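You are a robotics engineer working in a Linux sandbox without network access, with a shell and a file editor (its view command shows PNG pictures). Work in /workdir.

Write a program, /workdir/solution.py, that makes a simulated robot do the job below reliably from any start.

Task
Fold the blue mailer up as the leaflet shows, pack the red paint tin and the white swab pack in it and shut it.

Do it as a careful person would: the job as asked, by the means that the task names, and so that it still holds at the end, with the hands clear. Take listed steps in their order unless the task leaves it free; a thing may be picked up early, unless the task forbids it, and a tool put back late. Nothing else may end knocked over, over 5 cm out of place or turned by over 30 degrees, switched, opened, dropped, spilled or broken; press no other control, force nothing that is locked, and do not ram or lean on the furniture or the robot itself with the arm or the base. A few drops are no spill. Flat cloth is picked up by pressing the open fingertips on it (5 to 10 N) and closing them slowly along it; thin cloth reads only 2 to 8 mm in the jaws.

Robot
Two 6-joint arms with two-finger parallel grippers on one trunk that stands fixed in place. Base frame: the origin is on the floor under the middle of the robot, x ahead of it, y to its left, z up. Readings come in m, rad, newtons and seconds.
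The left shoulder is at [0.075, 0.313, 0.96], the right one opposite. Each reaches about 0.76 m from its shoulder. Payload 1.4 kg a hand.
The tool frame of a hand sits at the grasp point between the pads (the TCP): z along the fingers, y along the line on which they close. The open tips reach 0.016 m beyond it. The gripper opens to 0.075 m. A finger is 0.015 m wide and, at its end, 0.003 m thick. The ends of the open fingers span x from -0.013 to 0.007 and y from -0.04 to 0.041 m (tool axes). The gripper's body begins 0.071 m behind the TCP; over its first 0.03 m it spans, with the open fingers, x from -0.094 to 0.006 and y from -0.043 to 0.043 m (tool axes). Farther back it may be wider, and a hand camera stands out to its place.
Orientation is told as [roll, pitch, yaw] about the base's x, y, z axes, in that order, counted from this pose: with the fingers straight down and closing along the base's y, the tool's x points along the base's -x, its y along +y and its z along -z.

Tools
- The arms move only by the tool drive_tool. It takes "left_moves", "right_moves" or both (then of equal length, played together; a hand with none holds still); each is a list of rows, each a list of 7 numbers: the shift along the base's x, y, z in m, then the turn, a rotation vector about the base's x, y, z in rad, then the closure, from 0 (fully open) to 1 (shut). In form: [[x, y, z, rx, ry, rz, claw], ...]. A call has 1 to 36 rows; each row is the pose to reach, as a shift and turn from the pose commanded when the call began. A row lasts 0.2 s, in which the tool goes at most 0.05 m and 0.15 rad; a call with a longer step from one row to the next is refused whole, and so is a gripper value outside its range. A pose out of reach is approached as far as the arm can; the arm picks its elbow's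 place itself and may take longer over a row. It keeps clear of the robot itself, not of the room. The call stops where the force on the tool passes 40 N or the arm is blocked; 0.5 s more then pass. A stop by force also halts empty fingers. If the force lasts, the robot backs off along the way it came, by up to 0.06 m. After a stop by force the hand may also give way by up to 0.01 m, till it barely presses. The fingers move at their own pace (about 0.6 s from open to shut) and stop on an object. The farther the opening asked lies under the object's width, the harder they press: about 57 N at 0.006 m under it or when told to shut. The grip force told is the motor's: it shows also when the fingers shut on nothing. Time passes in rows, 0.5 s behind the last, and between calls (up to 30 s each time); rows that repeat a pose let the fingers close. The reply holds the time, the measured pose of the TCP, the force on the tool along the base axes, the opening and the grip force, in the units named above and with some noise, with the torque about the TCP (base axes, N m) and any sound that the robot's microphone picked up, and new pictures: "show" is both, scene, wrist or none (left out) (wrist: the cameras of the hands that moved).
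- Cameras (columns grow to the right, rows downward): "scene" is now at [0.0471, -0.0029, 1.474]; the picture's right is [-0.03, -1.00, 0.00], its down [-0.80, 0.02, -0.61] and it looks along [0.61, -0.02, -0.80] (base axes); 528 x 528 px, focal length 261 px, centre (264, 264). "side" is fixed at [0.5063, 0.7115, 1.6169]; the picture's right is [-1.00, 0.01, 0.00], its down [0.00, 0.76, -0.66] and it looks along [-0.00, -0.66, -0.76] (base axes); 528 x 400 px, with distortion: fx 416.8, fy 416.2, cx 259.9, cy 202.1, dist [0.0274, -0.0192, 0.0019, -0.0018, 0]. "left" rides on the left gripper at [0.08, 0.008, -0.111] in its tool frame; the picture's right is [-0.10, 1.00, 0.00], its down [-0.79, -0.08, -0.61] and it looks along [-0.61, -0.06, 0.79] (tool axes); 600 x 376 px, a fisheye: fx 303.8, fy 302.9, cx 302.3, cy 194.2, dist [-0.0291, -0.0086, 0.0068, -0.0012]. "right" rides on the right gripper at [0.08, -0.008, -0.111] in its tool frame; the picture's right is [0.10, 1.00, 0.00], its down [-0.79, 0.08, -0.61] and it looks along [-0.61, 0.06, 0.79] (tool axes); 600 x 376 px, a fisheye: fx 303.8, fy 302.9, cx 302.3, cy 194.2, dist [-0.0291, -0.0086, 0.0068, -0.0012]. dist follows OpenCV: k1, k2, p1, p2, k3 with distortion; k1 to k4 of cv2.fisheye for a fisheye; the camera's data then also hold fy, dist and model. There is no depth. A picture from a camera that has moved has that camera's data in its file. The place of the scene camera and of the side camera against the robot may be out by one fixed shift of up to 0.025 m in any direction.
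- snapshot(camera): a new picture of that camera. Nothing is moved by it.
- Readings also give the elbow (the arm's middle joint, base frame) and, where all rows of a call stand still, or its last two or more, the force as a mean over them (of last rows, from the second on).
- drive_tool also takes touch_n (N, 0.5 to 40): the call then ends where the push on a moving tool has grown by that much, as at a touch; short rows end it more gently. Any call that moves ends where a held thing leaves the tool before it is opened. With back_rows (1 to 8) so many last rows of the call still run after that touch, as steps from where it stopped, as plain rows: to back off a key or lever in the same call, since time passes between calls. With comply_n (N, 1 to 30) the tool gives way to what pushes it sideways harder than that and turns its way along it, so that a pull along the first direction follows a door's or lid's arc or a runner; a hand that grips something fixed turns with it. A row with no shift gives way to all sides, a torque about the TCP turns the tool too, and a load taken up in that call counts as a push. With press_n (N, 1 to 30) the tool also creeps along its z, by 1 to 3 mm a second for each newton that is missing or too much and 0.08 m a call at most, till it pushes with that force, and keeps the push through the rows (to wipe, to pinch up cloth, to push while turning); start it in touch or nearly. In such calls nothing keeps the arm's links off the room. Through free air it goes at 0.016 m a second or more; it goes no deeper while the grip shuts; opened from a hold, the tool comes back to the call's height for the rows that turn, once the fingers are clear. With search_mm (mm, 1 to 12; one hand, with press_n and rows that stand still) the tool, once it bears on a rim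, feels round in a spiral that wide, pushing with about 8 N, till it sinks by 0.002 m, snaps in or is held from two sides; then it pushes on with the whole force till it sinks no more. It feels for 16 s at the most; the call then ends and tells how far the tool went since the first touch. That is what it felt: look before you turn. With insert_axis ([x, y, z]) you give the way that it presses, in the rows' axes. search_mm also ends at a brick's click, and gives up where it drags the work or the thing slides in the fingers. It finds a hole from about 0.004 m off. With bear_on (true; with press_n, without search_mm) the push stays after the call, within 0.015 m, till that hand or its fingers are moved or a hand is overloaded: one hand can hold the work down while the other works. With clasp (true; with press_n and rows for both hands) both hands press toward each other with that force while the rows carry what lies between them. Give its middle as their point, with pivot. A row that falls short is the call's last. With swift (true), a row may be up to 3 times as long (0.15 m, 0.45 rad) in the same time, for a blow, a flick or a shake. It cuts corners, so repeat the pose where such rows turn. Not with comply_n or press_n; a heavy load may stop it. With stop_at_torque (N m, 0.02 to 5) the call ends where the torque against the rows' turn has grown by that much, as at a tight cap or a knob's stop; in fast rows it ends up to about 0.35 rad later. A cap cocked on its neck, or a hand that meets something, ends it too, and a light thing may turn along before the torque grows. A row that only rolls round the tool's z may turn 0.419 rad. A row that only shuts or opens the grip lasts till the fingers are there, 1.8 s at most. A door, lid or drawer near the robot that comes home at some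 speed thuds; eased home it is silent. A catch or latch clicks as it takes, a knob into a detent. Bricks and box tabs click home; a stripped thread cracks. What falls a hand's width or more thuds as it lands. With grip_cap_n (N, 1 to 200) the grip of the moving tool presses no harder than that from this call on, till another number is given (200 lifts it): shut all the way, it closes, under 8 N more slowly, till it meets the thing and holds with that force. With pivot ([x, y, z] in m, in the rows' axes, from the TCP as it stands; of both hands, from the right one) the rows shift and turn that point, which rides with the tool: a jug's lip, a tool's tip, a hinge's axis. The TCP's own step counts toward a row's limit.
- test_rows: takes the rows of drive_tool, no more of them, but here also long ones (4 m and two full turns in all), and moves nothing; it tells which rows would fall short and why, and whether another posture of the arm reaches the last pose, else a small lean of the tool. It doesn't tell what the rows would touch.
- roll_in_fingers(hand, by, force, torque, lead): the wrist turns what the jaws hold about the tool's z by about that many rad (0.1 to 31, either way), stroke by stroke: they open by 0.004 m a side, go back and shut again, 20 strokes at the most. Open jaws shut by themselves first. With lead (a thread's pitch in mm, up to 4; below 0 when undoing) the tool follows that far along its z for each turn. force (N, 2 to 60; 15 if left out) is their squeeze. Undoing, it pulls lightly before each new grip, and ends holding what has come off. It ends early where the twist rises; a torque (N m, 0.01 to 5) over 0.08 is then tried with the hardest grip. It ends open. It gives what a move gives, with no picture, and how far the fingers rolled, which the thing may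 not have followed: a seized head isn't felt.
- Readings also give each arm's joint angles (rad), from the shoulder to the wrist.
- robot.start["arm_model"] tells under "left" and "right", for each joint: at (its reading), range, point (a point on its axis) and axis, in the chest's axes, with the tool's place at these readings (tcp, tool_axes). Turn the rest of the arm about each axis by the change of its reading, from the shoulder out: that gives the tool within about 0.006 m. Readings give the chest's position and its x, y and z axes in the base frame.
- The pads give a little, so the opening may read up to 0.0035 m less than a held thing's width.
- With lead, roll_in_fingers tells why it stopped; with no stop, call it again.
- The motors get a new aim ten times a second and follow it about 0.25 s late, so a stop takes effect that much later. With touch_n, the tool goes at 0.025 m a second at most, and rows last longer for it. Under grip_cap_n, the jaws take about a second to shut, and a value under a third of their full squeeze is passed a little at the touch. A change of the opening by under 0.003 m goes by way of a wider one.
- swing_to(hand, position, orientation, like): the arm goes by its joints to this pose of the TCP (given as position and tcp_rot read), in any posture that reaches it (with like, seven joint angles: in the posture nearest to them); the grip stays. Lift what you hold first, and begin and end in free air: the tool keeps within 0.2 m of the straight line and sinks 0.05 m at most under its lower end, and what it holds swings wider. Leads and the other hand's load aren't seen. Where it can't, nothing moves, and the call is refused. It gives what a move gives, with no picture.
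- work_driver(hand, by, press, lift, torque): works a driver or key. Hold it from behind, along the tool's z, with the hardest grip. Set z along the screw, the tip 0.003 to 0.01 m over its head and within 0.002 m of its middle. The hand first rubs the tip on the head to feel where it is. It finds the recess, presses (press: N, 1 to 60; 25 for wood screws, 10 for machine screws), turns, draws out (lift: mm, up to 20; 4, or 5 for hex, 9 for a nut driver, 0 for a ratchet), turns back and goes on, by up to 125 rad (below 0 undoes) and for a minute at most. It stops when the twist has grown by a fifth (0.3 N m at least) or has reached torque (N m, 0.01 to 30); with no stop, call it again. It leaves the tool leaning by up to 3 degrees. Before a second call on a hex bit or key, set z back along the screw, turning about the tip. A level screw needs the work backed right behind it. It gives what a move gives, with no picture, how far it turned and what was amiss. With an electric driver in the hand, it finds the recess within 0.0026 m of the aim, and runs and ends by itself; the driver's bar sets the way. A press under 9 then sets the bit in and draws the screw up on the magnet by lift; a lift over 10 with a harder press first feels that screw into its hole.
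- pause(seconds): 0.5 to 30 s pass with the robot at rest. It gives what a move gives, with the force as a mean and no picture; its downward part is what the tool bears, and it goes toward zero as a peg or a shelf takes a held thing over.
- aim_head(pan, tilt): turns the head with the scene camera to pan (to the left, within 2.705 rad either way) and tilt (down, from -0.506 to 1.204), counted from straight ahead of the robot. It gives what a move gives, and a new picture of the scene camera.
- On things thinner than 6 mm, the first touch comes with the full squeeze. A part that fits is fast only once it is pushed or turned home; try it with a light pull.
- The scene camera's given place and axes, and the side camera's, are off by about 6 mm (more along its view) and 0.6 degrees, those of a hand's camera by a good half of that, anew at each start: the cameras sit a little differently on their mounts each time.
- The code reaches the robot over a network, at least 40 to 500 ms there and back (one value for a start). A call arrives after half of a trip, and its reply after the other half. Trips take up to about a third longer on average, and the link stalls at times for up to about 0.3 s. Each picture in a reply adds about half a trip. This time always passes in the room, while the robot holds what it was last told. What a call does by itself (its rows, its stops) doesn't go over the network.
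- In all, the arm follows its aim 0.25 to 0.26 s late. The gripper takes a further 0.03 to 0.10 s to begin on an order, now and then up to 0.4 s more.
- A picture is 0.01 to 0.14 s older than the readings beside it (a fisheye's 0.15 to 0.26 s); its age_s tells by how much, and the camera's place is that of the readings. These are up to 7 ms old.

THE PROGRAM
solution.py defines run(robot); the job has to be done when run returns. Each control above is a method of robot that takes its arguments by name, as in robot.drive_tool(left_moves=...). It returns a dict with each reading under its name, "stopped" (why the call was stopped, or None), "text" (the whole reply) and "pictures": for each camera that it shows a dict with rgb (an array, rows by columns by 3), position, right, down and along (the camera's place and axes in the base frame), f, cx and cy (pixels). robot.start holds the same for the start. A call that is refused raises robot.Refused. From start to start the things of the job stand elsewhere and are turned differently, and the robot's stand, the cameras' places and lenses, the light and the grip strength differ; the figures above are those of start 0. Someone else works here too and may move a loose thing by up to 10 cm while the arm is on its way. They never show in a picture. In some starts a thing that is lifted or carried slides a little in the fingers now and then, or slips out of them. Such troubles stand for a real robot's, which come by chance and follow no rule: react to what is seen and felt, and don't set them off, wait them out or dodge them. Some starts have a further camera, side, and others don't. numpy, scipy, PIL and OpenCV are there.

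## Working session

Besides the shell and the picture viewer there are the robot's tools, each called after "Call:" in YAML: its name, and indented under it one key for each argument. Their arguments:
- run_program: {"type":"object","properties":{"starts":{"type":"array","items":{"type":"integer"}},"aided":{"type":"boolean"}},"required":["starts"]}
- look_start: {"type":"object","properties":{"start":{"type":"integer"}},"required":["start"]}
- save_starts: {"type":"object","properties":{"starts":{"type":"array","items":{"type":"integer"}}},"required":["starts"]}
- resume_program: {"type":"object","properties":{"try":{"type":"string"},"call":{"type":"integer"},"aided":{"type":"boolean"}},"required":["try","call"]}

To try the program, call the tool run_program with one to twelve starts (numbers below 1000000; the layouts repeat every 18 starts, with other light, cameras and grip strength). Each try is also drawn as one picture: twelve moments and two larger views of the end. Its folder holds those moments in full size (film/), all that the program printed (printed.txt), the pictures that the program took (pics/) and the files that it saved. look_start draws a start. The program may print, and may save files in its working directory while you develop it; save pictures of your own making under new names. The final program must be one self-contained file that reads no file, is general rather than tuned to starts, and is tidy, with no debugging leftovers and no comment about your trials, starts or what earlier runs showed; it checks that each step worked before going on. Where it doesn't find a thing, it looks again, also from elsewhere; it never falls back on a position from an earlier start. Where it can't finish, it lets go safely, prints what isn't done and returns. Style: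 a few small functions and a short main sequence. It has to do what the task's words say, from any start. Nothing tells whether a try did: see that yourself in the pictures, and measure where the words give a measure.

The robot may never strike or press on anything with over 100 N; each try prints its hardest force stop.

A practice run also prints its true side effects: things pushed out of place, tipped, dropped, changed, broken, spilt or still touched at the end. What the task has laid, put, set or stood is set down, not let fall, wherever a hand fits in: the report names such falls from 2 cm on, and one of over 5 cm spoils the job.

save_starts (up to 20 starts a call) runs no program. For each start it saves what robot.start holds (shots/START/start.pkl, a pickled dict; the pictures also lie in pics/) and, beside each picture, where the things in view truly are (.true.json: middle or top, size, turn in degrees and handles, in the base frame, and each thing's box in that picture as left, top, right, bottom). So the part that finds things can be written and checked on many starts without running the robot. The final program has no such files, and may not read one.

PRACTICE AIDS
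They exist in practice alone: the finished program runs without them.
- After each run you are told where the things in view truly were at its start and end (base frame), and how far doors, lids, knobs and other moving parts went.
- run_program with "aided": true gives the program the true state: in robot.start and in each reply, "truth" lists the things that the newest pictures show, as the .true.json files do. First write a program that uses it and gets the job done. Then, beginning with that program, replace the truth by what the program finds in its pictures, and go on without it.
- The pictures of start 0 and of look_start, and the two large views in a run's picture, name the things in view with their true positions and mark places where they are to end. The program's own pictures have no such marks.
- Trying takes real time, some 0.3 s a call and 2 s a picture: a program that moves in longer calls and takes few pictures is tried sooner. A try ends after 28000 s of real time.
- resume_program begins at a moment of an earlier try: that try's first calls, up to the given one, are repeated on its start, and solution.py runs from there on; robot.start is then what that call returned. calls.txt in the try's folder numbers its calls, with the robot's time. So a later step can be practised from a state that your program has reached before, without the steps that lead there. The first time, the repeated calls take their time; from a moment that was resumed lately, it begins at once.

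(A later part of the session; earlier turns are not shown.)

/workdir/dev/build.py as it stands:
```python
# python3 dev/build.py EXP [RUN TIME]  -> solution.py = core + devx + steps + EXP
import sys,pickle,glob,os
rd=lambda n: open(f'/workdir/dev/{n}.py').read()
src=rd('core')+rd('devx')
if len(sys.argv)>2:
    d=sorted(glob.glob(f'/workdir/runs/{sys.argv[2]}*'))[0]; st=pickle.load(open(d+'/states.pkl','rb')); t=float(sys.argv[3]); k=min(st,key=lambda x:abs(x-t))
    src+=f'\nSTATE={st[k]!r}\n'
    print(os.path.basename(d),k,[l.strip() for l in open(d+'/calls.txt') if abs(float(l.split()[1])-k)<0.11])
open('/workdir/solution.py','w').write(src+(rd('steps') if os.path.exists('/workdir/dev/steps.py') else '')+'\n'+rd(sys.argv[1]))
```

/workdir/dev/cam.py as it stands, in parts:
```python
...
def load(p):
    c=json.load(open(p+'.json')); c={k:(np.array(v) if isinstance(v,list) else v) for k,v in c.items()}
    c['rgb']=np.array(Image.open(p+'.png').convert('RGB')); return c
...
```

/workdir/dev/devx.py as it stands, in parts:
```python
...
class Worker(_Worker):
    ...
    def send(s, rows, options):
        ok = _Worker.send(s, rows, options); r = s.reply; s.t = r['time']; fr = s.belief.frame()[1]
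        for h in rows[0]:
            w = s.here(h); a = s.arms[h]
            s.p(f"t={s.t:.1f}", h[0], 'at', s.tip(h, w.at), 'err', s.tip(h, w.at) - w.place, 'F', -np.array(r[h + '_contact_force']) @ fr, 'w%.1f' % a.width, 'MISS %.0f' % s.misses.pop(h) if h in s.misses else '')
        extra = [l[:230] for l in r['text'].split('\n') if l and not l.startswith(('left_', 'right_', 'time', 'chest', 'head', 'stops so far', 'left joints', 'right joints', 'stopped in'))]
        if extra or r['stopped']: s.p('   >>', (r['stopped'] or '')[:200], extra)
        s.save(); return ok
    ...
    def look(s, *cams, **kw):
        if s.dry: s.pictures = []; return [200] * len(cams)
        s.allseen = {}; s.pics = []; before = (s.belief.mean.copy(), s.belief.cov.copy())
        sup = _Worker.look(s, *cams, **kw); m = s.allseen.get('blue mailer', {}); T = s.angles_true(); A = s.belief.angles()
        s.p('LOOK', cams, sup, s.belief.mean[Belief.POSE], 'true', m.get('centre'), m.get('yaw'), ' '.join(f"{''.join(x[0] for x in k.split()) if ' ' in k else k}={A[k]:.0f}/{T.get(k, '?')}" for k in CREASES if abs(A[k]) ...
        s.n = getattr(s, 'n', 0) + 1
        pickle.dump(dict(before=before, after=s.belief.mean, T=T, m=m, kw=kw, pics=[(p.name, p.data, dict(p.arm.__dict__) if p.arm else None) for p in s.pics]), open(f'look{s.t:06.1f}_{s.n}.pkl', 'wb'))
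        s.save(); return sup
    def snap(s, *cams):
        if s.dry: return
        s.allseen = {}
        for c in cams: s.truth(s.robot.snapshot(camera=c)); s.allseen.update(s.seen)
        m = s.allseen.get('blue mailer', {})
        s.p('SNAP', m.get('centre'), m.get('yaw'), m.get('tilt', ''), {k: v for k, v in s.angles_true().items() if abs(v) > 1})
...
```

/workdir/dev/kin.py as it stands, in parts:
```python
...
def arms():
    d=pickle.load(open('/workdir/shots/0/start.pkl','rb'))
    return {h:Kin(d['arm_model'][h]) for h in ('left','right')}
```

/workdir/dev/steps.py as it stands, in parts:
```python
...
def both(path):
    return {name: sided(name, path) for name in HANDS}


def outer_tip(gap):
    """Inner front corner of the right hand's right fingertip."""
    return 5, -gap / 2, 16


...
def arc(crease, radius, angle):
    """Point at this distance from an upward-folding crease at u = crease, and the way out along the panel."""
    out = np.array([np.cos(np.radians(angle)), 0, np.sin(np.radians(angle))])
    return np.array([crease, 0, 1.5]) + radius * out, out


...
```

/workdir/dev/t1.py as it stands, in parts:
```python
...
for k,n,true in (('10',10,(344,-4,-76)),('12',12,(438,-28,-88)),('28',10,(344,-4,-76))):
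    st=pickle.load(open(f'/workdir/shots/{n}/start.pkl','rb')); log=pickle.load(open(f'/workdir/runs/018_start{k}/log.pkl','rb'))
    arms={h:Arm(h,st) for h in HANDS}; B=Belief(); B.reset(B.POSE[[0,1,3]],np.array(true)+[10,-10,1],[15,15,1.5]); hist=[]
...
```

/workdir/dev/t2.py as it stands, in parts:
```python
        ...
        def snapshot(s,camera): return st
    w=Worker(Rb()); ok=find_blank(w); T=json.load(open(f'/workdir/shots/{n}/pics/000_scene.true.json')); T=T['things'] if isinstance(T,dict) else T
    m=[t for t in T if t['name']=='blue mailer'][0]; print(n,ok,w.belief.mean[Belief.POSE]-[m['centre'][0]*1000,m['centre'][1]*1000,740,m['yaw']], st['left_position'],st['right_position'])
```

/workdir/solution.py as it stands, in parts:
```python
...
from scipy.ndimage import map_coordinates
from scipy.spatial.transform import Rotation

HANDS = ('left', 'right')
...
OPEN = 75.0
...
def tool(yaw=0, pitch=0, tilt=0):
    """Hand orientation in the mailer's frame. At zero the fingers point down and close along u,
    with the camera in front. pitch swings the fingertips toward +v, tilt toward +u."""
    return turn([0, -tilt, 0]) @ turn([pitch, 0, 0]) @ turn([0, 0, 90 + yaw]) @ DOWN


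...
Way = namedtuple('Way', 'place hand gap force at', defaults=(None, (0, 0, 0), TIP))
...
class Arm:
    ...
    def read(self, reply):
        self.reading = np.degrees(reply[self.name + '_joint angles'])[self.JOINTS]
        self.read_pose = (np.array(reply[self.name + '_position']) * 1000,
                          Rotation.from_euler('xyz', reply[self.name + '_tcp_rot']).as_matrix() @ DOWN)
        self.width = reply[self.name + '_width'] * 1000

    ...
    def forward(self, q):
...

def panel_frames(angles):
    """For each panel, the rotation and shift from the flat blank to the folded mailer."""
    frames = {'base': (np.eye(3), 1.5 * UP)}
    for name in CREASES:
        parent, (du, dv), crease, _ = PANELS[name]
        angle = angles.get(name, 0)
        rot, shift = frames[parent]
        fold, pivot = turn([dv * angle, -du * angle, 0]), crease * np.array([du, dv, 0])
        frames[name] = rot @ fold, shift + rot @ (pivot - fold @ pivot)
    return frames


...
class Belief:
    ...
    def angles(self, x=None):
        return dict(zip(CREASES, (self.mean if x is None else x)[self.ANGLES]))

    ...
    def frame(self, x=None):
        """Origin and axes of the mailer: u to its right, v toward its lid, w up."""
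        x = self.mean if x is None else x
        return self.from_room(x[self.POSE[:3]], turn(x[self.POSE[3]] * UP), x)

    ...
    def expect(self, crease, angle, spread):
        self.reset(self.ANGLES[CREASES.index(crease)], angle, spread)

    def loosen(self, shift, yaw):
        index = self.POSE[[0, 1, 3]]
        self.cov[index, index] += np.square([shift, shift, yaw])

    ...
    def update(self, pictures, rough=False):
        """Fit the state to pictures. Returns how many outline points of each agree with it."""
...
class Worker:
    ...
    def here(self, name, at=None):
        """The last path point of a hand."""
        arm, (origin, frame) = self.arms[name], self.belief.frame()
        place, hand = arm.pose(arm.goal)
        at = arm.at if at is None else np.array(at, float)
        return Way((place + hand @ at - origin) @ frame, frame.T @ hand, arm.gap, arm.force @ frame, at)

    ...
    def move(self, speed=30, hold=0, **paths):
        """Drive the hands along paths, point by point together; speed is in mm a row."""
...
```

```bash
cd /workdir; cat > dev/dry.py <<'E'
# kinematic dry run: python3 dev/dry.py START [x=350] [v] [c]   (x= forces canonical pose; c = clearances)
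import sys,pickle,json,os,re,numpy as np,cv2
os.makedirs('/tmp/dry',exist_ok=True); os.chdir('/tmp/dry')
src=re.sub(r'\nSTATE=.*\n','\n',open('/workdir/solution.py').read())
G={'DRY':True}; exec(src,G)
Rot,turn,DOWN=G['Rotation'],G['turn'],G['DOWN']
opt=dict((a.split('=')+[1])[:2] for a in sys.argv[2:])
def cloud(gap):
    Z=np.arange(16,-72,-4.); zs=[-80,-55,-37,-12,16]; P={}
    pts=[(x,s*(gap/2+y),z) for z in Z for x in np.linspace(6,np.interp(z,zs,[-94,-94,-55,-30,-9]),3+int((16-z)/6)) for y in (0,np.interp(z,zs,[27,27,17,8,3])) for s in (-1,1)]
    pts=np.array(pts); P['tip']=pts[pts[:,2]>-5]; P['finger']=pts[pts[:,2]<=-5]
    box=lambda x,y,z,d=8: np.array([(a,b,c) for a in np.linspace(*x,2+int((x[1]-x[0])/d)) for b in np.linspace(*y,2+int((y[1]-y[0])/d)) for c in np.linspace(*z,2+int((z[1]-z[0])/d)) if a in x or b in y or c in z])
    P['body']=np.r_[box((-94,6),(-50,50),(-101,-71)),box((-80,-8),(-36,36),(-230,-101),12)]
    P['cam']=np.r_[box((62,100),(-26,26),(-140,-102)),box((-8,62),(-15,15),(-128,-108))]
    return P
def panel_dist(pts,angles):
    out={'table':pts[:,2].min()}
    for name,(rot,shift) in G['panel_frames'](angles).items():
        q=(pts-shift)@rot; poly=np.array(G['PANELS'][name][3],np.float32); near=q[np.abs(q[:,2])<12]
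        near=near[((near[:,:2]>poly.min(0)-12)&(near[:,:2]<poly.max(0)+12)).all(1)]
        if len(near):
            d=np.array([-cv2.pointPolygonTest(poly,(float(a),float(b)),True) for a,b,_ in near]); v=np.hypot(np.maximum(d,0),near[:,2])-1.5
            ins=near[d<0,2]
            out[name]=-min(ins.max(),-ins.min())-1.5 if len(ins) and ins.max()>0>ins.min() else v.min()
    return out
class R:
    class Refused(Exception): pass
    def __init__(s,n):
        s.start=pickle.load(open(f'/workdir/shots/{n}/start.pkl','rb'))
        s.T=json.load(open(f'/workdir/shots/{n}/pics/000_scene.true.json')); s.start['truth']=s.T; s.t=0
    def rep(s):
        r=dict(time=s.t,text='',stopped=None,truth=s.T)
        for h,a in s.w.arms.items():
            p,Q=a.forward(a.goal)[:2]
            r.update({h+'_position':p/1000,h+'_tcp_rot':Rot.from_matrix(Q@DOWN).as_euler('xyz'),h+'_width':max(a.gap,3)/1000,h+'_contact_force':[0,0,0],h+'_joint angles':np.radians(np.insert(a.goal,2,0))})
        return r
    def drive_tool(s,**k):
        s.t+=0.2*len(k.get('left_moves',k.get('right_moves')))+0.8
        return s.rep()
    def pause(s,seconds): s.t+=seconds; return s.rep()
W=G['Worker']; init=W.__init__
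def i2(s,robot):
    init(s,robot); robot.w=s; m=s.tr['blue mailer']
    s.belief.mean[G['Belief'].POSE]=(float(opt['x']),float(opt.get('y',0)),740,float(opt.get('yaw',-90))) if 'x' in opt else (m['centre'][0]*1000,m['centre'][1]*1000,740,m['yaw'])
W.__init__=i2
leg=W.leg
def leg2(s,ends,speed):
    from scipy.spatial import cKDTree
    a0={**s.belief.angles(),**getattr(s,'held',{})}; a1=s.belief.angles(); s.held={}
    for e in ends.values(): s.held.update(G['HINT'].get(tuple(np.round(np.abs(e.place),3)),{}))
    a1.update(s.held); st={h:s.here(h,ends[h].at if h in ends else None) for h in G['HANDS']}
    rows=leg(s,ends,speed); s.nleg=getattr(s,'nleg',0)+1; worst={}
    for h in ends:
        a=s.arms[h]; m=np.minimum(a.goal-a.range[:,0],a.range[:,1]-a.goal)
        if m.min()<9: worst[h[0]+' joint%d'%m.argmin()]=m.min()
    if 'c' in opt:
        o,fr=s.belief.frame()
        for f in np.linspace(0,1,min(len(rows),6)+1)[1:]:
            ang={k:a0[k]+f*(a1[k]-a0[k]) for k in a0}; allp={}
            for h in G['HANDS']:
                a=st[h]; e=ends.get(h,a); Rm=turn(f*G['turn_of'](e.hand@a.hand.T))@a.hand; p=a.place+f*(e.place-a.place)-Rm@a.at
                g=a.gap if e.gap is None else a.gap+f*(e.gap-a.gap); parts={k:v@Rm.T+p for k,v in cloud(g).items()}; allp[h]=np.concatenate(list(parts.values()))
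                for k,v in parts.items():
                    for n,d in panel_dist(v,ang).items():
                        if d<(5 if k!='tip' else -2.5): key=f'{h[0]} {k}/{n}'; worst[key]=min(worst.get(key,99),d)
                wp=allp[h]@fr.T+o; pl=wp[wp[:,2]<925]
                if len(pl) and pl[:,0].min()<175: worst[h[0]+' plate']=pl[:,0].min()-160
            d=cKDTree(allp['left']).query(allp['right'])[0].min()
            if d<30: worst['hands']=min(worst.get('hands',99),d)
    if worst: s.p('CLASH leg',s.nleg,{h[0]:np.round(e.place).tolist() for h,e in ends.items()},{k:round(v) for k,v in s.held.items()},' '.join(f'[{k} {v:.0f}]' for k,v in worst.items()))
    return rows
W.leg=leg2
r=R(int(sys.argv[1])); G['run'](r); print('time',round(r.t))
for l in open('out.txt'):
    if 'MISS' in l or 'CLASH' in l or 'v' in opt: print(l.strip().replace('CLASH ','').replace('.0',''))
E
cat >> dev/devx.py <<'E'
HINT = {}
def hint(way, **angles):
    HINT[tuple(np.round(np.abs(way.place), 3))] = {k.replace('_', ' '): v for k, v in angles.items()}; return way
E
cat >> dev/steps.py <<'E'


def on(panel, u, v, angles):
    """Where a point on the outer face of the blank lies with the creases at these angles, and the way inward."""
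    rot, shift = panel_frames(angles)[panel]
    return rot @ [u, v, -1.5] + shift, rot[:, 2]


def sprung(peak):
    """Angle to which a crease springs back."""
    return 0.585 * (peak - 10)


def squeeze_wings(worker, last=55):
    hand, at, v = tool(0, 25, -5), outer_tip(OPEN), 200
    path = [Way((149, v, 25), hand, OPEN, at=at), Way((149, v, 0), hand, OPEN, (0, 0, -2), at),
            Way((142, v, 0), hand, OPEN, (-10, 0, -1.5), at)]
    for angle in np.arange(5, last + 1, 5):
        edge, out = arc(87, 55, angle)
        inward = np.array([-out[2], 0, out[0]])
        path.append(hint(Way(edge + [0, v, -1.5], hand, OPEN, -(10 - angle / 15) * out + min(3, angle / 4) * inward, at), left_wing=angle, right_wing=angle))
    worker.move(speed=(30, 8, 4, 5), **both(path))
    worker.move(speed=15, **both([Way(path[-1].place + [35, 0, 5], hand, OPEN, at=at), Way((170, 150, 90), hand, OPEN, at=at)]))
    for name in HANDS:
        worker.belief.expect(name + ' wing', sprung(last), 12)


def raise_back(worker):
    hold = tool(0, 20, 40)
    wing = worker.belief.angles()['right wing']
    edge = arc(87, 55, wing)[0]
    first = tool(0, 15, -50)
    worker.move(speed=(30, 10),
                left=[Way((-30, 15, 30), hold, 0), Way((-30, 15, 5), hold, 0), Way((-30, 15, 5), hold, 0, (0, 0, -9))],
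                right=[Way((edge[0] + 20, 195, 40), first, 0), Way((edge[0] + 8, 195, 7), first, 0), Way((edge[0] - 16, 195, 7), first, 0)])
    worker.snap('left', 'right')
    path = []
    for angle in range(10, 111, 10):
        place, inward = on('lid', np.interp(angle, (10, 40), (115, 80)), np.interp(angle, (10, 60), (195, 170)), {'back': angle})
        hand = tool(np.interp(angle, (0, 90), (0, 0)), np.interp(angle, (0, 60), (15, 0)), np.interp(angle, (0, 30), (-50, -80)))
        path.append(hint(Way(place - 6 * inward, hand, 0, 1.0 * inward), back=angle))
    for part in (path[:3], path[3:7], path[7:]):
        worker.move(speed=12, right=part); worker.snap('left', 'right')
    worker.move(speed=15, right=[way._replace(force=(0, 0, 0)) for way in path[-2:3:-1]]); worker.snap('left', 'right')
E
cat > dev/e7.py <<'E'
def run(robot):
    w=Worker(robot); B=w.belief
    squeeze_wings(w); B.loosen(5,1); w.look('left','right',rough=True)
    raise_back(w)
E
python3 dev/build.py e7 019 17.6; python3 dev/dry.py 10 c; python3 dev/dry.py 10 x=390
```

```text
019_start10 17.6 ['8 17.6 s drive_tool']
time 46
leg 19 {'l': [-30, 15, 5], 'r': [120, 195, 7]} {} [r finger/right wing -5] [r tip/right wing -4]
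leg 20 {'r': [115, 194, 18]} {'back': 10} [r finger/right wing -1]
leg 21 {'r': [103, 185, 39]} {'back': 20} [r finger/right wing 1]
leg 22 {'r': [92, 172, 58]} {'back': 30} [r joint4 8] [r finger/right wing 2]
leg 23 {'r': [80, 157, 74]} {'back': 40} [r joint4 8] [r finger/right wing -1] [r tip/lid -3] [r tip/right wing -3]
leg 24 {'r': [80, 139, 86]} {'back': 50} [r joint3 3] [r finger/right wing 0] [r tip/lid -3]
leg 25 {'r': [80, 121, 94]} {'back': 60} [r joint3 3] [r finger/right wing 2]
leg 26 {'r': [80, 104, 103]} {'back': 70} [r joint3 3] [l body/left wing 1] [l finger/left back ear 4] [l finger/left wing 3] [r finger/right wing 4]
t=18.8 r at [ 79.   81.  -58.1] err [0. 0. 0.] F [0. 0. 0.] w3 MISS 164
leg 27 {'r': [80, 86, 110]} {'back': 80} [r joint3 3] [l finger/left back ear -6] [l finger/left wing -10] [l body/left wing -13] [r tip/table -34] [r finger/table -45] [r body/table -65] [r cam/table -41] [r cam/right inner -13] [r finger/right back ear 2] [l finger/lid -4] [l body/left back ear 3] [l body/lid 2] [r finger/right wing 5]
leg 28 {'r': [80, 66, 112]} {'back': 90} [r joint3 3] [l finger/back -1] [l finger/lid -13] [l finger/left back ear -13] [l finger/left wing -13] [l body/lid -13] [l body/left back ear -1] [l body/left wing -13] [r tip/table -35] [r finger/table -46] [r body/table -66] [r cam/table -47] [r cam/right inner -13] [r finger/right back ear 1]
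leg 29 {'r': [80, 47, 112]} {'back': 100} [r joint2 3] [l finger/back -12] [l finger/lid -13] [l finger/left back ear -13] [l finger/left wing -13] [l body/lid -13] [l body/left back ear -4] [l body/left wing -13] [r tip/table -37] [r finger/table -48] [r finger/right outer 3] [r body/table -68] [r cam/table -52] [r cam/right inner -13] [r finger/right back ear -2] [r body/right inner 5]
leg 30 {'r': [80, 28, 108]} {'back': 110} [r joint2 3] [l finger/back -13] [l finger/lid -13] [l finger/left back ear -12] [l finger/left wing -13] [l body/lid -13] [l body/left back ear -13] [l body/left wing -13] [r tip/table -40] [r finger/table -51] [r finger/right outer -7] [r finger/right top 3] [r body/table -70] [r body/right outer 3] [r body/right top 1] [r cam/table -58] [r cam/right inner -13] [r finger/right back ear -7] [r body/right inner -13] [r tip/back -6] [r tip/right back ear -6] [r tip/lid -4] [r tip/right wing -3] [r finger/right wing 4]
t=26.8 r at [ 87.7  84.  -67.4] err [0. 0. 0.] F [0. 0. 0.] w3 MISS 192
leg 31 {'r': [80, 47, 112]} {'back': 100} [r joint2 3] [l finger/back -12] [l finger/lid -13] [l finger/left back ear -13] [l finger/left wing -13] [l body/lid -13] [l body/left back ear -13] [l body/left wing -13] [r tip/table -42] [r finger/table -52] [r finger/right outer 3] [r body/table -71] [r cam/table -63] [r cam/right inner -13] [r finger/right back ear 4]
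leg 32 {'r': [80, 66, 112]} {'back': 90} [r joint2 3] [l finger/back -12] [l finger/lid -13] [l finger/left back ear -13] [l finger/left wing -13] [l body/lid -13] [l body/left back ear -2] [l body/left wing -13] [r tip/table -40] [r finger/table -50] [r body/table -69] [r cam/table -58] [r cam/right inner -13]
leg 33 {'r': [80, 86, 110]} {'back': 80} [r joint2 3] [l finger/back -1] [l finger/lid -13] [l finger/left back ear -13] [l finger/left wing -13] [l body/lid -13] [l body/left back ear 0] [l body/left wing -13] [r tip/table -38] [r finger/table -49] [r body/table -68] [r cam/table -53] [r cam/right inner -13] [r finger/right wing 5]
leg 34 {'r': [80, 104, 103]} {'back': 70} [r joint2 3] [l finger/lid -1] [l finger/left back ear -4] [l finger/left wing -7] [l body/left back ear 4] [l body/left wing -10] [r tip/table -37] [r finger/table -48] [r body/table -67] [r cam/table -48] [r cam/right inner -13] [r finger/right wing 4]
leg 35 {'r': [80, 121, 94]} {'back': 60} [r joint3 3] [l body/left wing 3] [r tip/table -36] [r finger/table -47] [r body/table -67] [r cam/table -44] [r cam/right inner -13] [r finger/right wing 2]
leg 36 {'r': [80, 139, 86]} {'back': 50} [r joint4 8] [r finger/right wing 1] [r tip/lid -3]
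t=40.4 r at [ 79.5 136.2  85.7] err [0. 0. 0.] F [0. 0. 0.] w3 MISS 186
time 24
leg 25 {'r': [80, 121, 94]} {'back': 60} [r joint4 9]
leg 26 {'r': [80, 104, 103]} {'back': 70} [r joint4 9]
leg 27 {'r': [80, 86, 110]} {'back': 80} [r joint4 9]
leg 34 {'r': [80, 104, 103]} {'back': 70} [r joint4 9]
leg 35 {'r': [80, 121, 94]} {'back': 60} [r joint4 9]
```

```bash
cd /workdir; python3 - <<'E'
s=open('dev/steps.py').read()
s=s[:s.index('def raise_back')]+'''def lid_path(angles):
    path = []
    for angle in angles:
        place, inward = on('lid', np.interp(angle, (10, 40, 100, 140), (115, 100, 100, 50)), np.interp(angle, (10, 60, 100, 140), (195, 175, 175, 140)), {'back': angle})
        hand = tool(0, np.interp(angle, (0, 100, 140), (25, 25, 15)), np.interp(angle, (0, 30, 100, 140), (-50, -70, -70, -50)))
        path.append(hint(Way(place - 5 * inward, hand, 0, 1.0 * inward), back=angle))
    return path


def raise_back(worker):
    hold = tool(0, 35, 35)
    wing = worker.belief.angles()['right wing']
    edge = arc(87, 55, wing)[0]
    first = tool(0, 25, -50)
    worker.move(speed=(30, 10),
                left=[Way((-20, -10, 40), hold, 0), Way((-20, -10, 7), hold, 0), Way((-20, -10, 7), hold, 0, (0, 0, -10))],
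                right=[Way((edge[0] + 20, 195, 40), first, 0), Way((edge[0] + 8, 195, 8), first, 0), Way((edge[0] - 12, 195, 8), first, 0)])
    worker.snap('left', 'right')
    path = lid_path(range(10, 101, 10))
    for part in (path[:3], path[3:7], path[7:]):
        worker.move(speed=12, right=part); worker.snap('left', 'right')
    worker.move(speed=15, right=[way._replace(force=(0, 0, 0)) for way in lid_path(range(90, 30, -10))]); worker.snap('left', 'right')
    worker.belief.expect('back', sprung(100), 10)
    hold = tool(0, 20, 30)
    worker.move(speed=(15, 30, 10), left=[worker.here('left')._replace(place=(-30, -20, 30), force=(0, 0, 0)), Way((-175, 0, 30), hold, 0), Way((-175, 0, 6), hold, 0), Way((-175, 0, 6), hold, 0, (0, 0, -10))])
    path = lid_path(range(50, 151, 10))
    for part in (path[:7], path[7:9], path[9:]):
        worker.move(speed=12, right=part); worker.snap('left', 'right', 'scene')
    worker.move(speed=15, right=[way._replace(force=(0, 0, 0)) for way in lid_path(range(140, 60, -10))]); worker.snap('left', 'right', 'scene')
'''
open('dev/steps.py','w').write(s)
E
python3 dev/build.py e7 019 17.6; python3 dev/dry.py 10 c | cut -c1-250; python3 dev/dry.py 10 x=390; python3 dev/dry.py 10 x=285
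```

```text
019_start10 17.6 ['8 17.6 s drive_tool']
time 37
leg 17 {'l': [-20, -10, 40], 'r': [156, 195, 40]} {} [l plate -13]
leg 18 {'l': [-20, -10, 7], 'r': [144, 195, 8]} {} [l plate -14]
leg 19 {'l': [-20, -10, 7], 'r': [124, 195, 8]} {} [l plate -14] [r finger/right wing -2]
leg 20 {'r': [115, 194, 19]} {'back': 10} [l plate -14] [r finger/right wing -2]
leg 21 {'r': [110, 185, 41]} {'back': 20} [l plate -14] [r finger/right wing -3]
leg 22 {'r': [105, 173, 60]} {'back': 30} [l plate -14] [r finger/right wing -3]
leg 23 {'r': [100, 158, 76]} {'back': 40} [l plate -14] [r finger/right wing -8]
leg 24 {'r': [100, 141, 89]} {'back': 50} [l plate -14] [r finger/right wing -8]
leg 25 {'r': [100, 123, 99]} {'back': 60} [l plate -14] [r finger/right wing -8]
leg 26 {'r': [100, 105, 108]} {'back': 70} [l plate -14] [r finger/right wing -7]
leg 27 {'r': [100, 86, 115]} {'back': 80} [l plate -14] [r finger/right wing -4]
leg 28 {'r': [100, 66, 118]} {'back': 90} [l plate -14] [r finger/right wing -1]
leg 29 {'r': [100, 45, 117]} {'back': 100} [l plate -14] [r finger/right wing 4]
leg 30 {'r': [100, 66, 118]} {'back': 90} [l plate -14] [r finger/right wing 2]
leg 31 {'r': [100, 86, 115]} {'back': 80} [l plate -14] [r finger/right wing -2]
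leg 32 {'r': [100, 105, 108]} {'back': 70} [l plate -14] [r finger/right wing -5]
leg 33 {'r': [100, 123, 99]} {'back': 60} [l plate -14] [r finger/right wing -8]
leg 34 {'r': [100, 141, 89]} {'back': 50} [l plate -14] [r finger/right wing -8]
leg 35 {'r': [100, 158, 76]} {'back': 40} [l plate -14] [r finger/right wing -8]
leg 36 {'l': [-30, -20, 30]} {} [l plate -26] [r finger/right wing -1]
leg 37 {'l': [-175, 0, 30]} {} [l plate -22]
leg 38 {'l': [-175, 0, 6]} {} [l plate -22]
leg 39 {'l': [-175, 0, 6]} {} [l plate -22]
leg 40 {'r': [100, 141, 89]} {'back': 50} [l plate -22] [r finger/right wing -8]
leg 41 {'r': [100, 123, 99]} {'back': 60} [l plate -22] [r finger/right wing -8]
leg 42 {'r': [100, 105, 108]} {'back': 70} [l plate -22] [r finger/right wing -7]
leg 43 {'r': [100, 86, 115]} {'back': 80} [l plate -22] [r finger/right wing -4]
leg 44 {'r': [100, 66, 118]} {'back': 90} [l plate -22] [r finger/right wing -1]
leg 45 {'r': [100, 45, 117]} {'back': 100} [l plate -22] [r finger/right wing 4]
leg 46 {'r': [88, 28, 105]} {'back': 110} [l plate -22] [r finger/right wing 2]
leg 47 {'r': [75, 15, 90]} {'back': 120} [l plate -22] [r finger/right wing -0] [r tip/lid -3] [r tip/right wing -3] [r finger/lid 2]
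leg 48 {'r': [62, 6, 74]} {'back': 130} [l plate -22] [r tip/lid -3] [r finger/lid -1] [r finger/right wing -1]
leg 49 {'r': [50, 1, 59]} {'back': 140} [l plate -22] [r finger/lid 2] [r finger/right wing 3]
leg 50 {'r': [50, -8, 48]} {'back': 150} [l plate -22] [r finger/lid 5]
leg 51 {'r': [50, 1, 59]} {'back': 140} [l plate -22] [r finger/lid 4]
leg 52 {'r': [62, 6, 74]} {'back': 130} [l plate -22] [r finger/lid -1] [r finger/right wing -1]
leg 53 {'r': [75, 15, 90]} {'back': 120} [l plate -22] [r tip/lid -3] [r finger/lid 1] [r finger/right wing -1] [r tip/right wing -3]
leg 54 {'r': [88, 28, 105]} {'back': 110} [l plate -22] [r finger/right wing 1]
leg 55 {'r': [100, 45, 117]} {'back': 100} [l plate -22] [r finger/right wing 4]
leg 56 {'r': [100, 66, 118]} {'back': 90} [l plate -22] [r finger/right wing 2]
leg 57 {'r': [100, 86, 115]} {'back': 80} [l plate -22] [r finger/right wing -2]
leg 58 {'r': [100, 105, 108]} {'back': 70} [l plate -22] [r finger/right wing -5]
time 37
time 37
```

```bash
cd /workdir; sed -i 's/hold = tool(0, 35, 35)/hold = tool(0, 20, 35)/; s/Way((-20, -10, 40), hold, 0), Way((-20, -10, 7), hold, 0), Way((-20, -10, 7), hold/Way((-20, -20, 40), hold, 0), Way((-20, -20, 7), hold, 0), Way((-20, -20, 7), hold/; s/hold = tool(0, 20, 30)/hold = tool(0, 5, 30)/' dev/steps.py; python3 dev/build.py e7 019 17.6; python3 dev/dry.py 10 c | grep -v "^leg.*} \[r [a-z]*/right wing -\?[0-9]*\]$" | cut -c1-200 | head -20
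```

```text
019_start10 17.6 ['8 17.6 s drive_tool']
time 37
leg 17 {'l': [-20, -20, 40], 'r': [156, 195, 40]} {} [l plate -5]
leg 18 {'l': [-20, -20, 7], 'r': [144, 195, 8]} {} [l plate -6]
leg 19 {'l': [-20, -20, 7], 'r': [124, 195, 8]} {} [l plate -6] [r finger/right wing -2]
leg 20 {'r': [115, 194, 19]} {'back': 10} [l plate -6] [r finger/right wing -2]
leg 21 {'r': [110, 185, 41]} {'back': 20} [l plate -6] [r finger/right wing -3]
leg 22 {'r': [105, 173, 60]} {'back': 30} [l plate -6] [r finger/right wing -3]
leg 23 {'r': [100, 158, 76]} {'back': 40} [l plate -6] [r finger/right wing -8]
leg 24 {'r': [100, 141, 89]} {'back': 50} [l plate -6] [r finger/right wing -8]
leg 25 {'r': [100, 123, 99]} {'back': 60} [l plate -6] [r finger/right wing -8]
leg 26 {'r': [100, 105, 108]} {'back': 70} [l plate -6] [r finger/right wing -7]
leg 27 {'r': [100, 86, 115]} {'back': 80} [l plate -6] [r finger/right wing -4]
leg 28 {'r': [100, 66, 118]} {'back': 90} [l plate -6] [r finger/right wing -1]
leg 29 {'r': [100, 45, 117]} {'back': 100} [l finger/lid -4] [l finger/left wing -5] [l body/left wing -9] [l plate -6] [r finger/right wing 4] [l body/lid -4]
leg 30 {'r': [100, 66, 118]} {'back': 90} [l finger/lid 5] [l finger/left wing 1] [l body/left wing -1] [l plate -6] [r finger/right wing 2]
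leg 31 {'r': [100, 86, 115]} {'back': 80} [l plate -6] [r finger/right wing -2]
leg 32 {'r': [100, 105, 108]} {'back': 70} [l plate -6] [r finger/right wing -5]
leg 33 {'r': [100, 123, 99]} {'back': 60} [l plate -6] [r finger/right wing -8]
leg 34 {'r': [100, 141, 89]} {'back': 50} [l plate -6] [r finger/right wing -8]
leg 35 {'r': [100, 158, 76]} {'back': 40} [l plate -6] [r finger/right wing -8]
```

Call:
resume_program:
  try: "019_start10"
  call: 10
  aided: true

```text
start 10: the program ran to its end; ended at 74 s after 36 calls; force stops 0; side effects: none; picture: runs/023_start10/film.png
truly, at the start (base frame, m): blue mailer middle [0.344, -0.004, 0.741], turned -76.0 degrees; red paint tin middle [0.382, 0.308, 0.749], turned 156.0 degrees; blue mailer inside top [0.348, -0.003, 0.743], turned -76.0 degrees; white swab pack middle [0.27, -0.332, 0.75], turned -10.0 degrees; blue mailer right wall top middle [0.385, -0.166, 0.741], turned to 0.0 degrees (shut 90.0, open 0.0); blue mailer right inner wall middle [0.394, -0.2, 0.741], turned to 0.0 degrees (shut 90.0, open 0.0); blue mailer right outer wall middle [0.376, -0.131, 0.741], turned to -0.0 degrees (shut 90.0, open 0.0); blue mailer right front ear middle [0.287, -0.144, 0.741], turned to -0.0 degrees (shut 90.0, open 0.0); blue mailer right back ear middle [0.461, -0.1, 0.741], turned to 0.0 degrees (shut 90.0, open 0.0); blue mailer left front ear middle [0.227, 0.091, 0.741], turned to -0.0 degrees (shut 90.0, open 0.0); blue mailer left outer wall middle [0.312, 0.123, 0.741], turned to -0.0 degrees (shut 90.0, open 0.0); blue mailer left wall top middle [0.303, 0.157, 0.741], turned to 0.0 degrees (shut 90.0, open 0.0); blue mailer front wall middle [0.256, -0.027, 0.741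], turned to 0.0 degrees (shut 90.0, open 0.0); blue mailer left inner wall middle [0.294, 0.192, 0.741], turned to 0.0 degrees (shut 90.0, open 0.0); blue mailer left back ear middle [0.402, 0.135, 0.741], turned to 0.0 degrees (shut 90.0, open 0.0); blue mailer back wall middle [0.433, 0.018, 0.741], turned to -0.0 degrees (shut 90.0, open 0.0)
truly, at the end (base frame, m): blue mailer middle [0.345, -0.01, 0.742], turned -78.0 degrees; red paint tin middle [0.382, 0.308, 0.749], turned 156.0 degrees; blue mailer inside top [0.349, -0.009, 0.743], turned -78.0 degrees; white swab pack middle [0.27, -0.332, 0.75], turned -10.0 degrees; blue mailer front wall middle [0.256, -0.029, 0.742], turned to 0.0 degrees (shut 90.0, open 0.0); blue mailer left outer wall middle [0.317, 0.118, 0.742], turned to -0.0 degrees (shut 90.0, open 0.0); blue mailer left front ear middle [0.231, 0.09, 0.742], turned to 0.0 degrees (shut 90.0, open 0.0); blue mailer back wall middle [0.434, 0.01, 0.742], turned to -0.0 degrees (shut 90.0, open 0.0); blue mailer left wall top middle [0.31, 0.153, 0.742], turned to 0.0 degrees (shut 90.0, open 0.0); blue mailer left back ear middle [0.408, 0.128, 0.742], turned to 0.0 degrees (shut 90.0, open 0.0); blue mailer right back ear middle [0.458, -0.109, 0.742], turned to 0.0 degrees (shut 90.0, open 0.0); blue mailer right lid wing middle [0.546, -0.08, 0.742], turned to 0.0 degrees (shut 90.0, open 0.0); blue mailer left inner wall middle [0.302, 0.188, 0.742], turned to 0.0 degrees (shut 90.0, open 0.0); blue mailer right outer wall middle [0.372, -0.138, 0.742], turned to 0.0 degrees (shut 90.0, open 0.0); blue mailer right front ear middle [0.282, -0.147, 0.742], turned to 0.0 degrees (shut 90.0, open 0.0); blue mailer right wall top middle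 [0.38, -0.173, 0.742], turned to 0.0 degrees (shut 90.0, open 0.0)
truly, parts that move: blue mailer right wall top turns from 90 (shut) to 0 (open) degrees: 0 at the start, 0 to 0 on the way, 0 at the end; blue mailer right inner wall turns from 90 (shut) to 0 (open) degrees: 0 at the start, 0 to 0 on the way, 0 at the end; blue mailer right outer wall turns from 90 (shut) to 0 (open) degrees: -0 at the start, -0 to -0 on the way, 0 at the end; blue mailer right front ear turns from 90 (shut) to 0 (open) degrees: -0 at the start, -0 to -0 on the way, 0 at the end; blue mailer right back ear turns from 90 (shut) to 0 (open) degrees: 0 at the start, 0 to 0 on the way, 0 at the end; blue mailer left front ear turns from 90 (shut) to 0 (open) degrees: -0 at the start, -0 to -0 on the way, 0 at the end; blue mailer left outer wall turns from 90 (shut) to 0 (open) degrees: -0 at the start, -0 to -0 on the way, -0 at the end; blue mailer left wall top turns from 90 (shut) to 0 (open) degrees: 0 at the start, 0 to 0 on the way, 0 at the end
```

```bash
cd /workdir; cat $(ls -d runs/* | tail -1)/out.txt | cut -c1-260
```

```text
t=25.1 l at [-88.7 187.2  40.7] err [ 29.9 -12.6  -4.4] F [ 5.   4.3 -0.6] w74.9 
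t=25.1 r at [ 75.1 178.7  14.2] err [-43.3 -21.5 -31.1] F [-1.2 -1.9 -0. ] w74.9 
t=28.4 l at [-133.4  154.1   93.6] err [0. 0. 0.] F [-0.4 -0.3 -0.6] w75.0 
t=28.4 r at [130.2 143.3  76.1] err [0. 0. 0.] F [0.2 4.  1.8] w75.0 
   >> stopped in row 8 (right hand): the arm was blocked; the commanded pose is now the measured one []
LOOK ('left', 'right') [107, 104] [356.   -9.9 739.  -77.3] true [0.345, -0.01, 0.742] -78.0 
t=34.8 l at [-23.7 -18.5  41.2] err [0. 0. 0.] F [-1.5 -0.7 -2.4] w0.0 
t=34.8 r at [161.9 203.5  47.9] err [31.8  8.3 39.8] F [ 3.   7.8 -2. ] w0.0 
   >>  ["left hand out of reach, approached as far as the arm can: row 8 (row 8: the arm would meet the robot's body; short by 0.004 m and 0.017 rad)"]
SNAP [0.345, -0.01, 0.742] -78.0 0 {}
t=38.5 r at [136.3 180.7  96.6] err [31.3  7.4 36.6] F [-1.4 -4.9  2. ] w0.0 
SNAP [0.345, -0.01, 0.742] -78.0 0 {}
t=42.5 r at [131.5 110.5 140.5] err [31.5  5.7 32.2] F [-1.7 -5.1  2.2] w0.0 
SNAP [0.345, -0.01, 0.742] -78.0 0 {}
t=46.1 r at [130.7  49.4 148.4] err [30.7  4.  31.4] F [-1.3 -1.9  1.1] w0.0 
SNAP [0.345, -0.01, 0.742] -78.0 0 {}
t=51.0 r at [133.4 164.6 108.8] err [33.4  6.4 32.5] F [ 0.9  4.9 -1.1] w0.0 
SNAP [0.345, -0.01, 0.742] -78.0 0 {}
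t=53.7 l at [-23.7 -18.9  40.3] err [0. 0. 0.] F [-0.3 -1.4 -2. ] w0.0 
   >>  ["left hand out of reach, approached as far as the arm can: row 1 (row 1: the arm would meet the robot's body; short by 0.019 m and 0.017 rad)"]
t=57.7 r at [120.2  30.8 134.6] err [32.7  2.2 30. ] F [-1.9 -2.6  1.9] w0.0 
SNAP [0.345, -0.01, 0.742] -78.0 0 {}
t=61.8 r at [ 97.6  10.7 103.1] err [35.1  4.3 28.6] F [ 0.4  2.  -0.4] w0.0 
SNAP [0.345, -0.01, 0.742] -78.0 0 {}
t=65.9 r at [84.9 -5.  76.2] err [34.9  2.7 28.4] F [-2.4  0.7 -0.9] w0.0 
SNAP [0.345, -0.01, 0.742] -78.0 0 {}
t=72.1 r at [133.6 112.8 141.7] err [33.6  7.9 33.4] F [ 1.4  4.3 -1. ] w0.0 
SNAP [0.345, -0.01, 0.742] -78.0 0 {}
```

View /workdir/runs/023_start10/film.png

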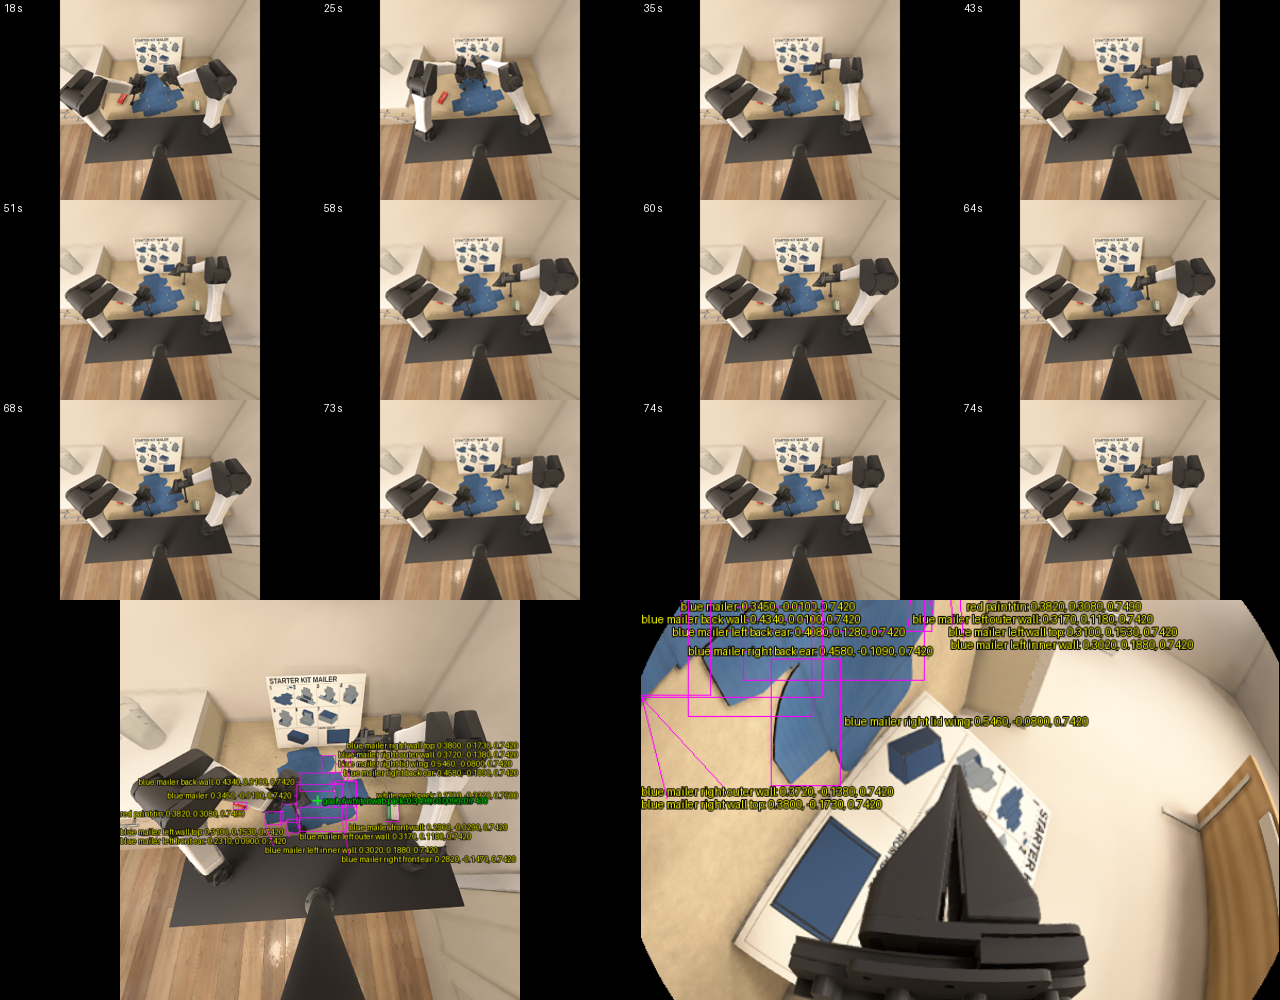

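```bash
cd /workdir; cat runs/023_start10/calls.txt | head -20; python3 - <<'E'
import json,glob
for f in sorted(glob.glob('/workdir/runs/023_start10/pics/*right.json'))[:3]:
    print(f[-16:], json.load(open(f))['position'])
E
cat runs/020_start10/out.txt | cut -c1-200 | head -30
```

```text
1 0.4 s snapshot
2 4.6 s drive_tool
3 5.1 s snapshot
4 5.8 s snapshot
5 10.7 s drive_tool
6 11.1 s snapshot
7 11.8 s snapshot
8 17.6 s drive_tool
9 18.1 s snapshot
10 19.0 s snapshot
11 25.1 s drive_tool
12 28.4 s drive_tool
13 28.9 s snapshot
14 29.6 s snapshot
15 34.8 s drive_tool
16 35.3 s snapshot
17 36.0 s snapshot
18 38.5 s drive_tool
19 39.0 s snapshot
20 39.7 s snapshot
s/015_right.json [0.3985, -0.2037, 0.849]
s/020_right.json [0.4154, -0.1474, 0.9072]
s/024_right.json [0.4839, -0.2175, 0.8354]
t=21.6 l at [-140.3   88.6   69.3] err [-0.2 -1.3 -0.7] F [3.7 3.7 0.5] w75.0 
t=21.6 r at [138.8  89.2  70.5] err [-1.1 -1.1  0.3] F [0.  0.4 0.6] w75.0 
LOOK ('left', 'right') [120, 121] [352.2  -3.3 739.2 -75.3] true [0.344, -0.004, 0.741] -76.0 
t=26.6 l at [-155.   77.   -0.] err [-0.9 -4.9 -0. ] F [ 0.5  2.  -5.5] w75.0 
t=26.6 r at [152.5  77.9   2.1] err [-1.4 -4.3  2. ] F [-0.7  1.4 -6.3] w75.0 
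LOOK ('left', 'right') [88, 79] [351.8  -2.7 740.5 -75.3] true [0.344, -0.004, 0.741] -76.0 
t=30.5 l at [-150.3   70.1    0.2] err [ -2.1 -11.6   0.3] F [10.7 -1.5 -0.1] w75.0 
t=30.5 r at [142.2  74.7   1.5] err [-5.5 -7.8  1.2] F [-11.3   5.6  -1.6] w75.0 
t=34.0 l at [-129.4   68.    45.5] err [ -7.9 -13.8  -0.9] F [10.9  2.4 -8.4] w75.0 
t=34.0 r at [130.4  71.5  35. ] err [  9.1 -10.7 -11.4] F [-9.5 -1.5 -4. ] w75.0 
SNAP [0.336, -0.001, 0.742] -75.0 0 {'right back ear': 34.2, 'left back ear': 55.9}
t=38.1 l at [-160.1   81.8   68.7] err [ 0.  -0.1 -1.3] F [-3.  -3.5  1. ] w75.0 
t=38.1 r at [159.6  81.5  67.7] err [-0.3 -0.8 -2.4] F [-0.2 -1.1  0.2] w75.0 
SNAP [0.336, -0.002, 0.742] -75.0 0 {'left back ear': 27.4, 'right back ear': 13.9}
```

```bash
cd /workdir; python3 - <<'E'
import pickle,glob,numpy as np
np.set_printoptions(precision=1,suppress=True)
d=pickle.load(open(glob.glob('runs/023_start10/look*')[0],'rb'))
for n,data,arm in d['pics']:
    p,R=arm['read_pose']; print(n,(np.array(data['position'])*1000-p)@R, {k:v for k,v in data.items() if k not in('rgb','right','down','along','position','dist')})
E
cat runs/023_start10/printed.txt | head -5
```

```text
left [  79.9    8.  -111.1] {'f': 303.8, 'cx': 302.3, 'cy': 194.2, 'fy': 302.9, 'model': 'fisheye', 'age_s': 0.166}
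right [  76.5   -7.1 -111.7] {'f': 303.8, 'cx': 302.3, 'cy': 194.2, 'fy': 302.9, 'model': 'fisheye', 'age_s': 0.226}
```

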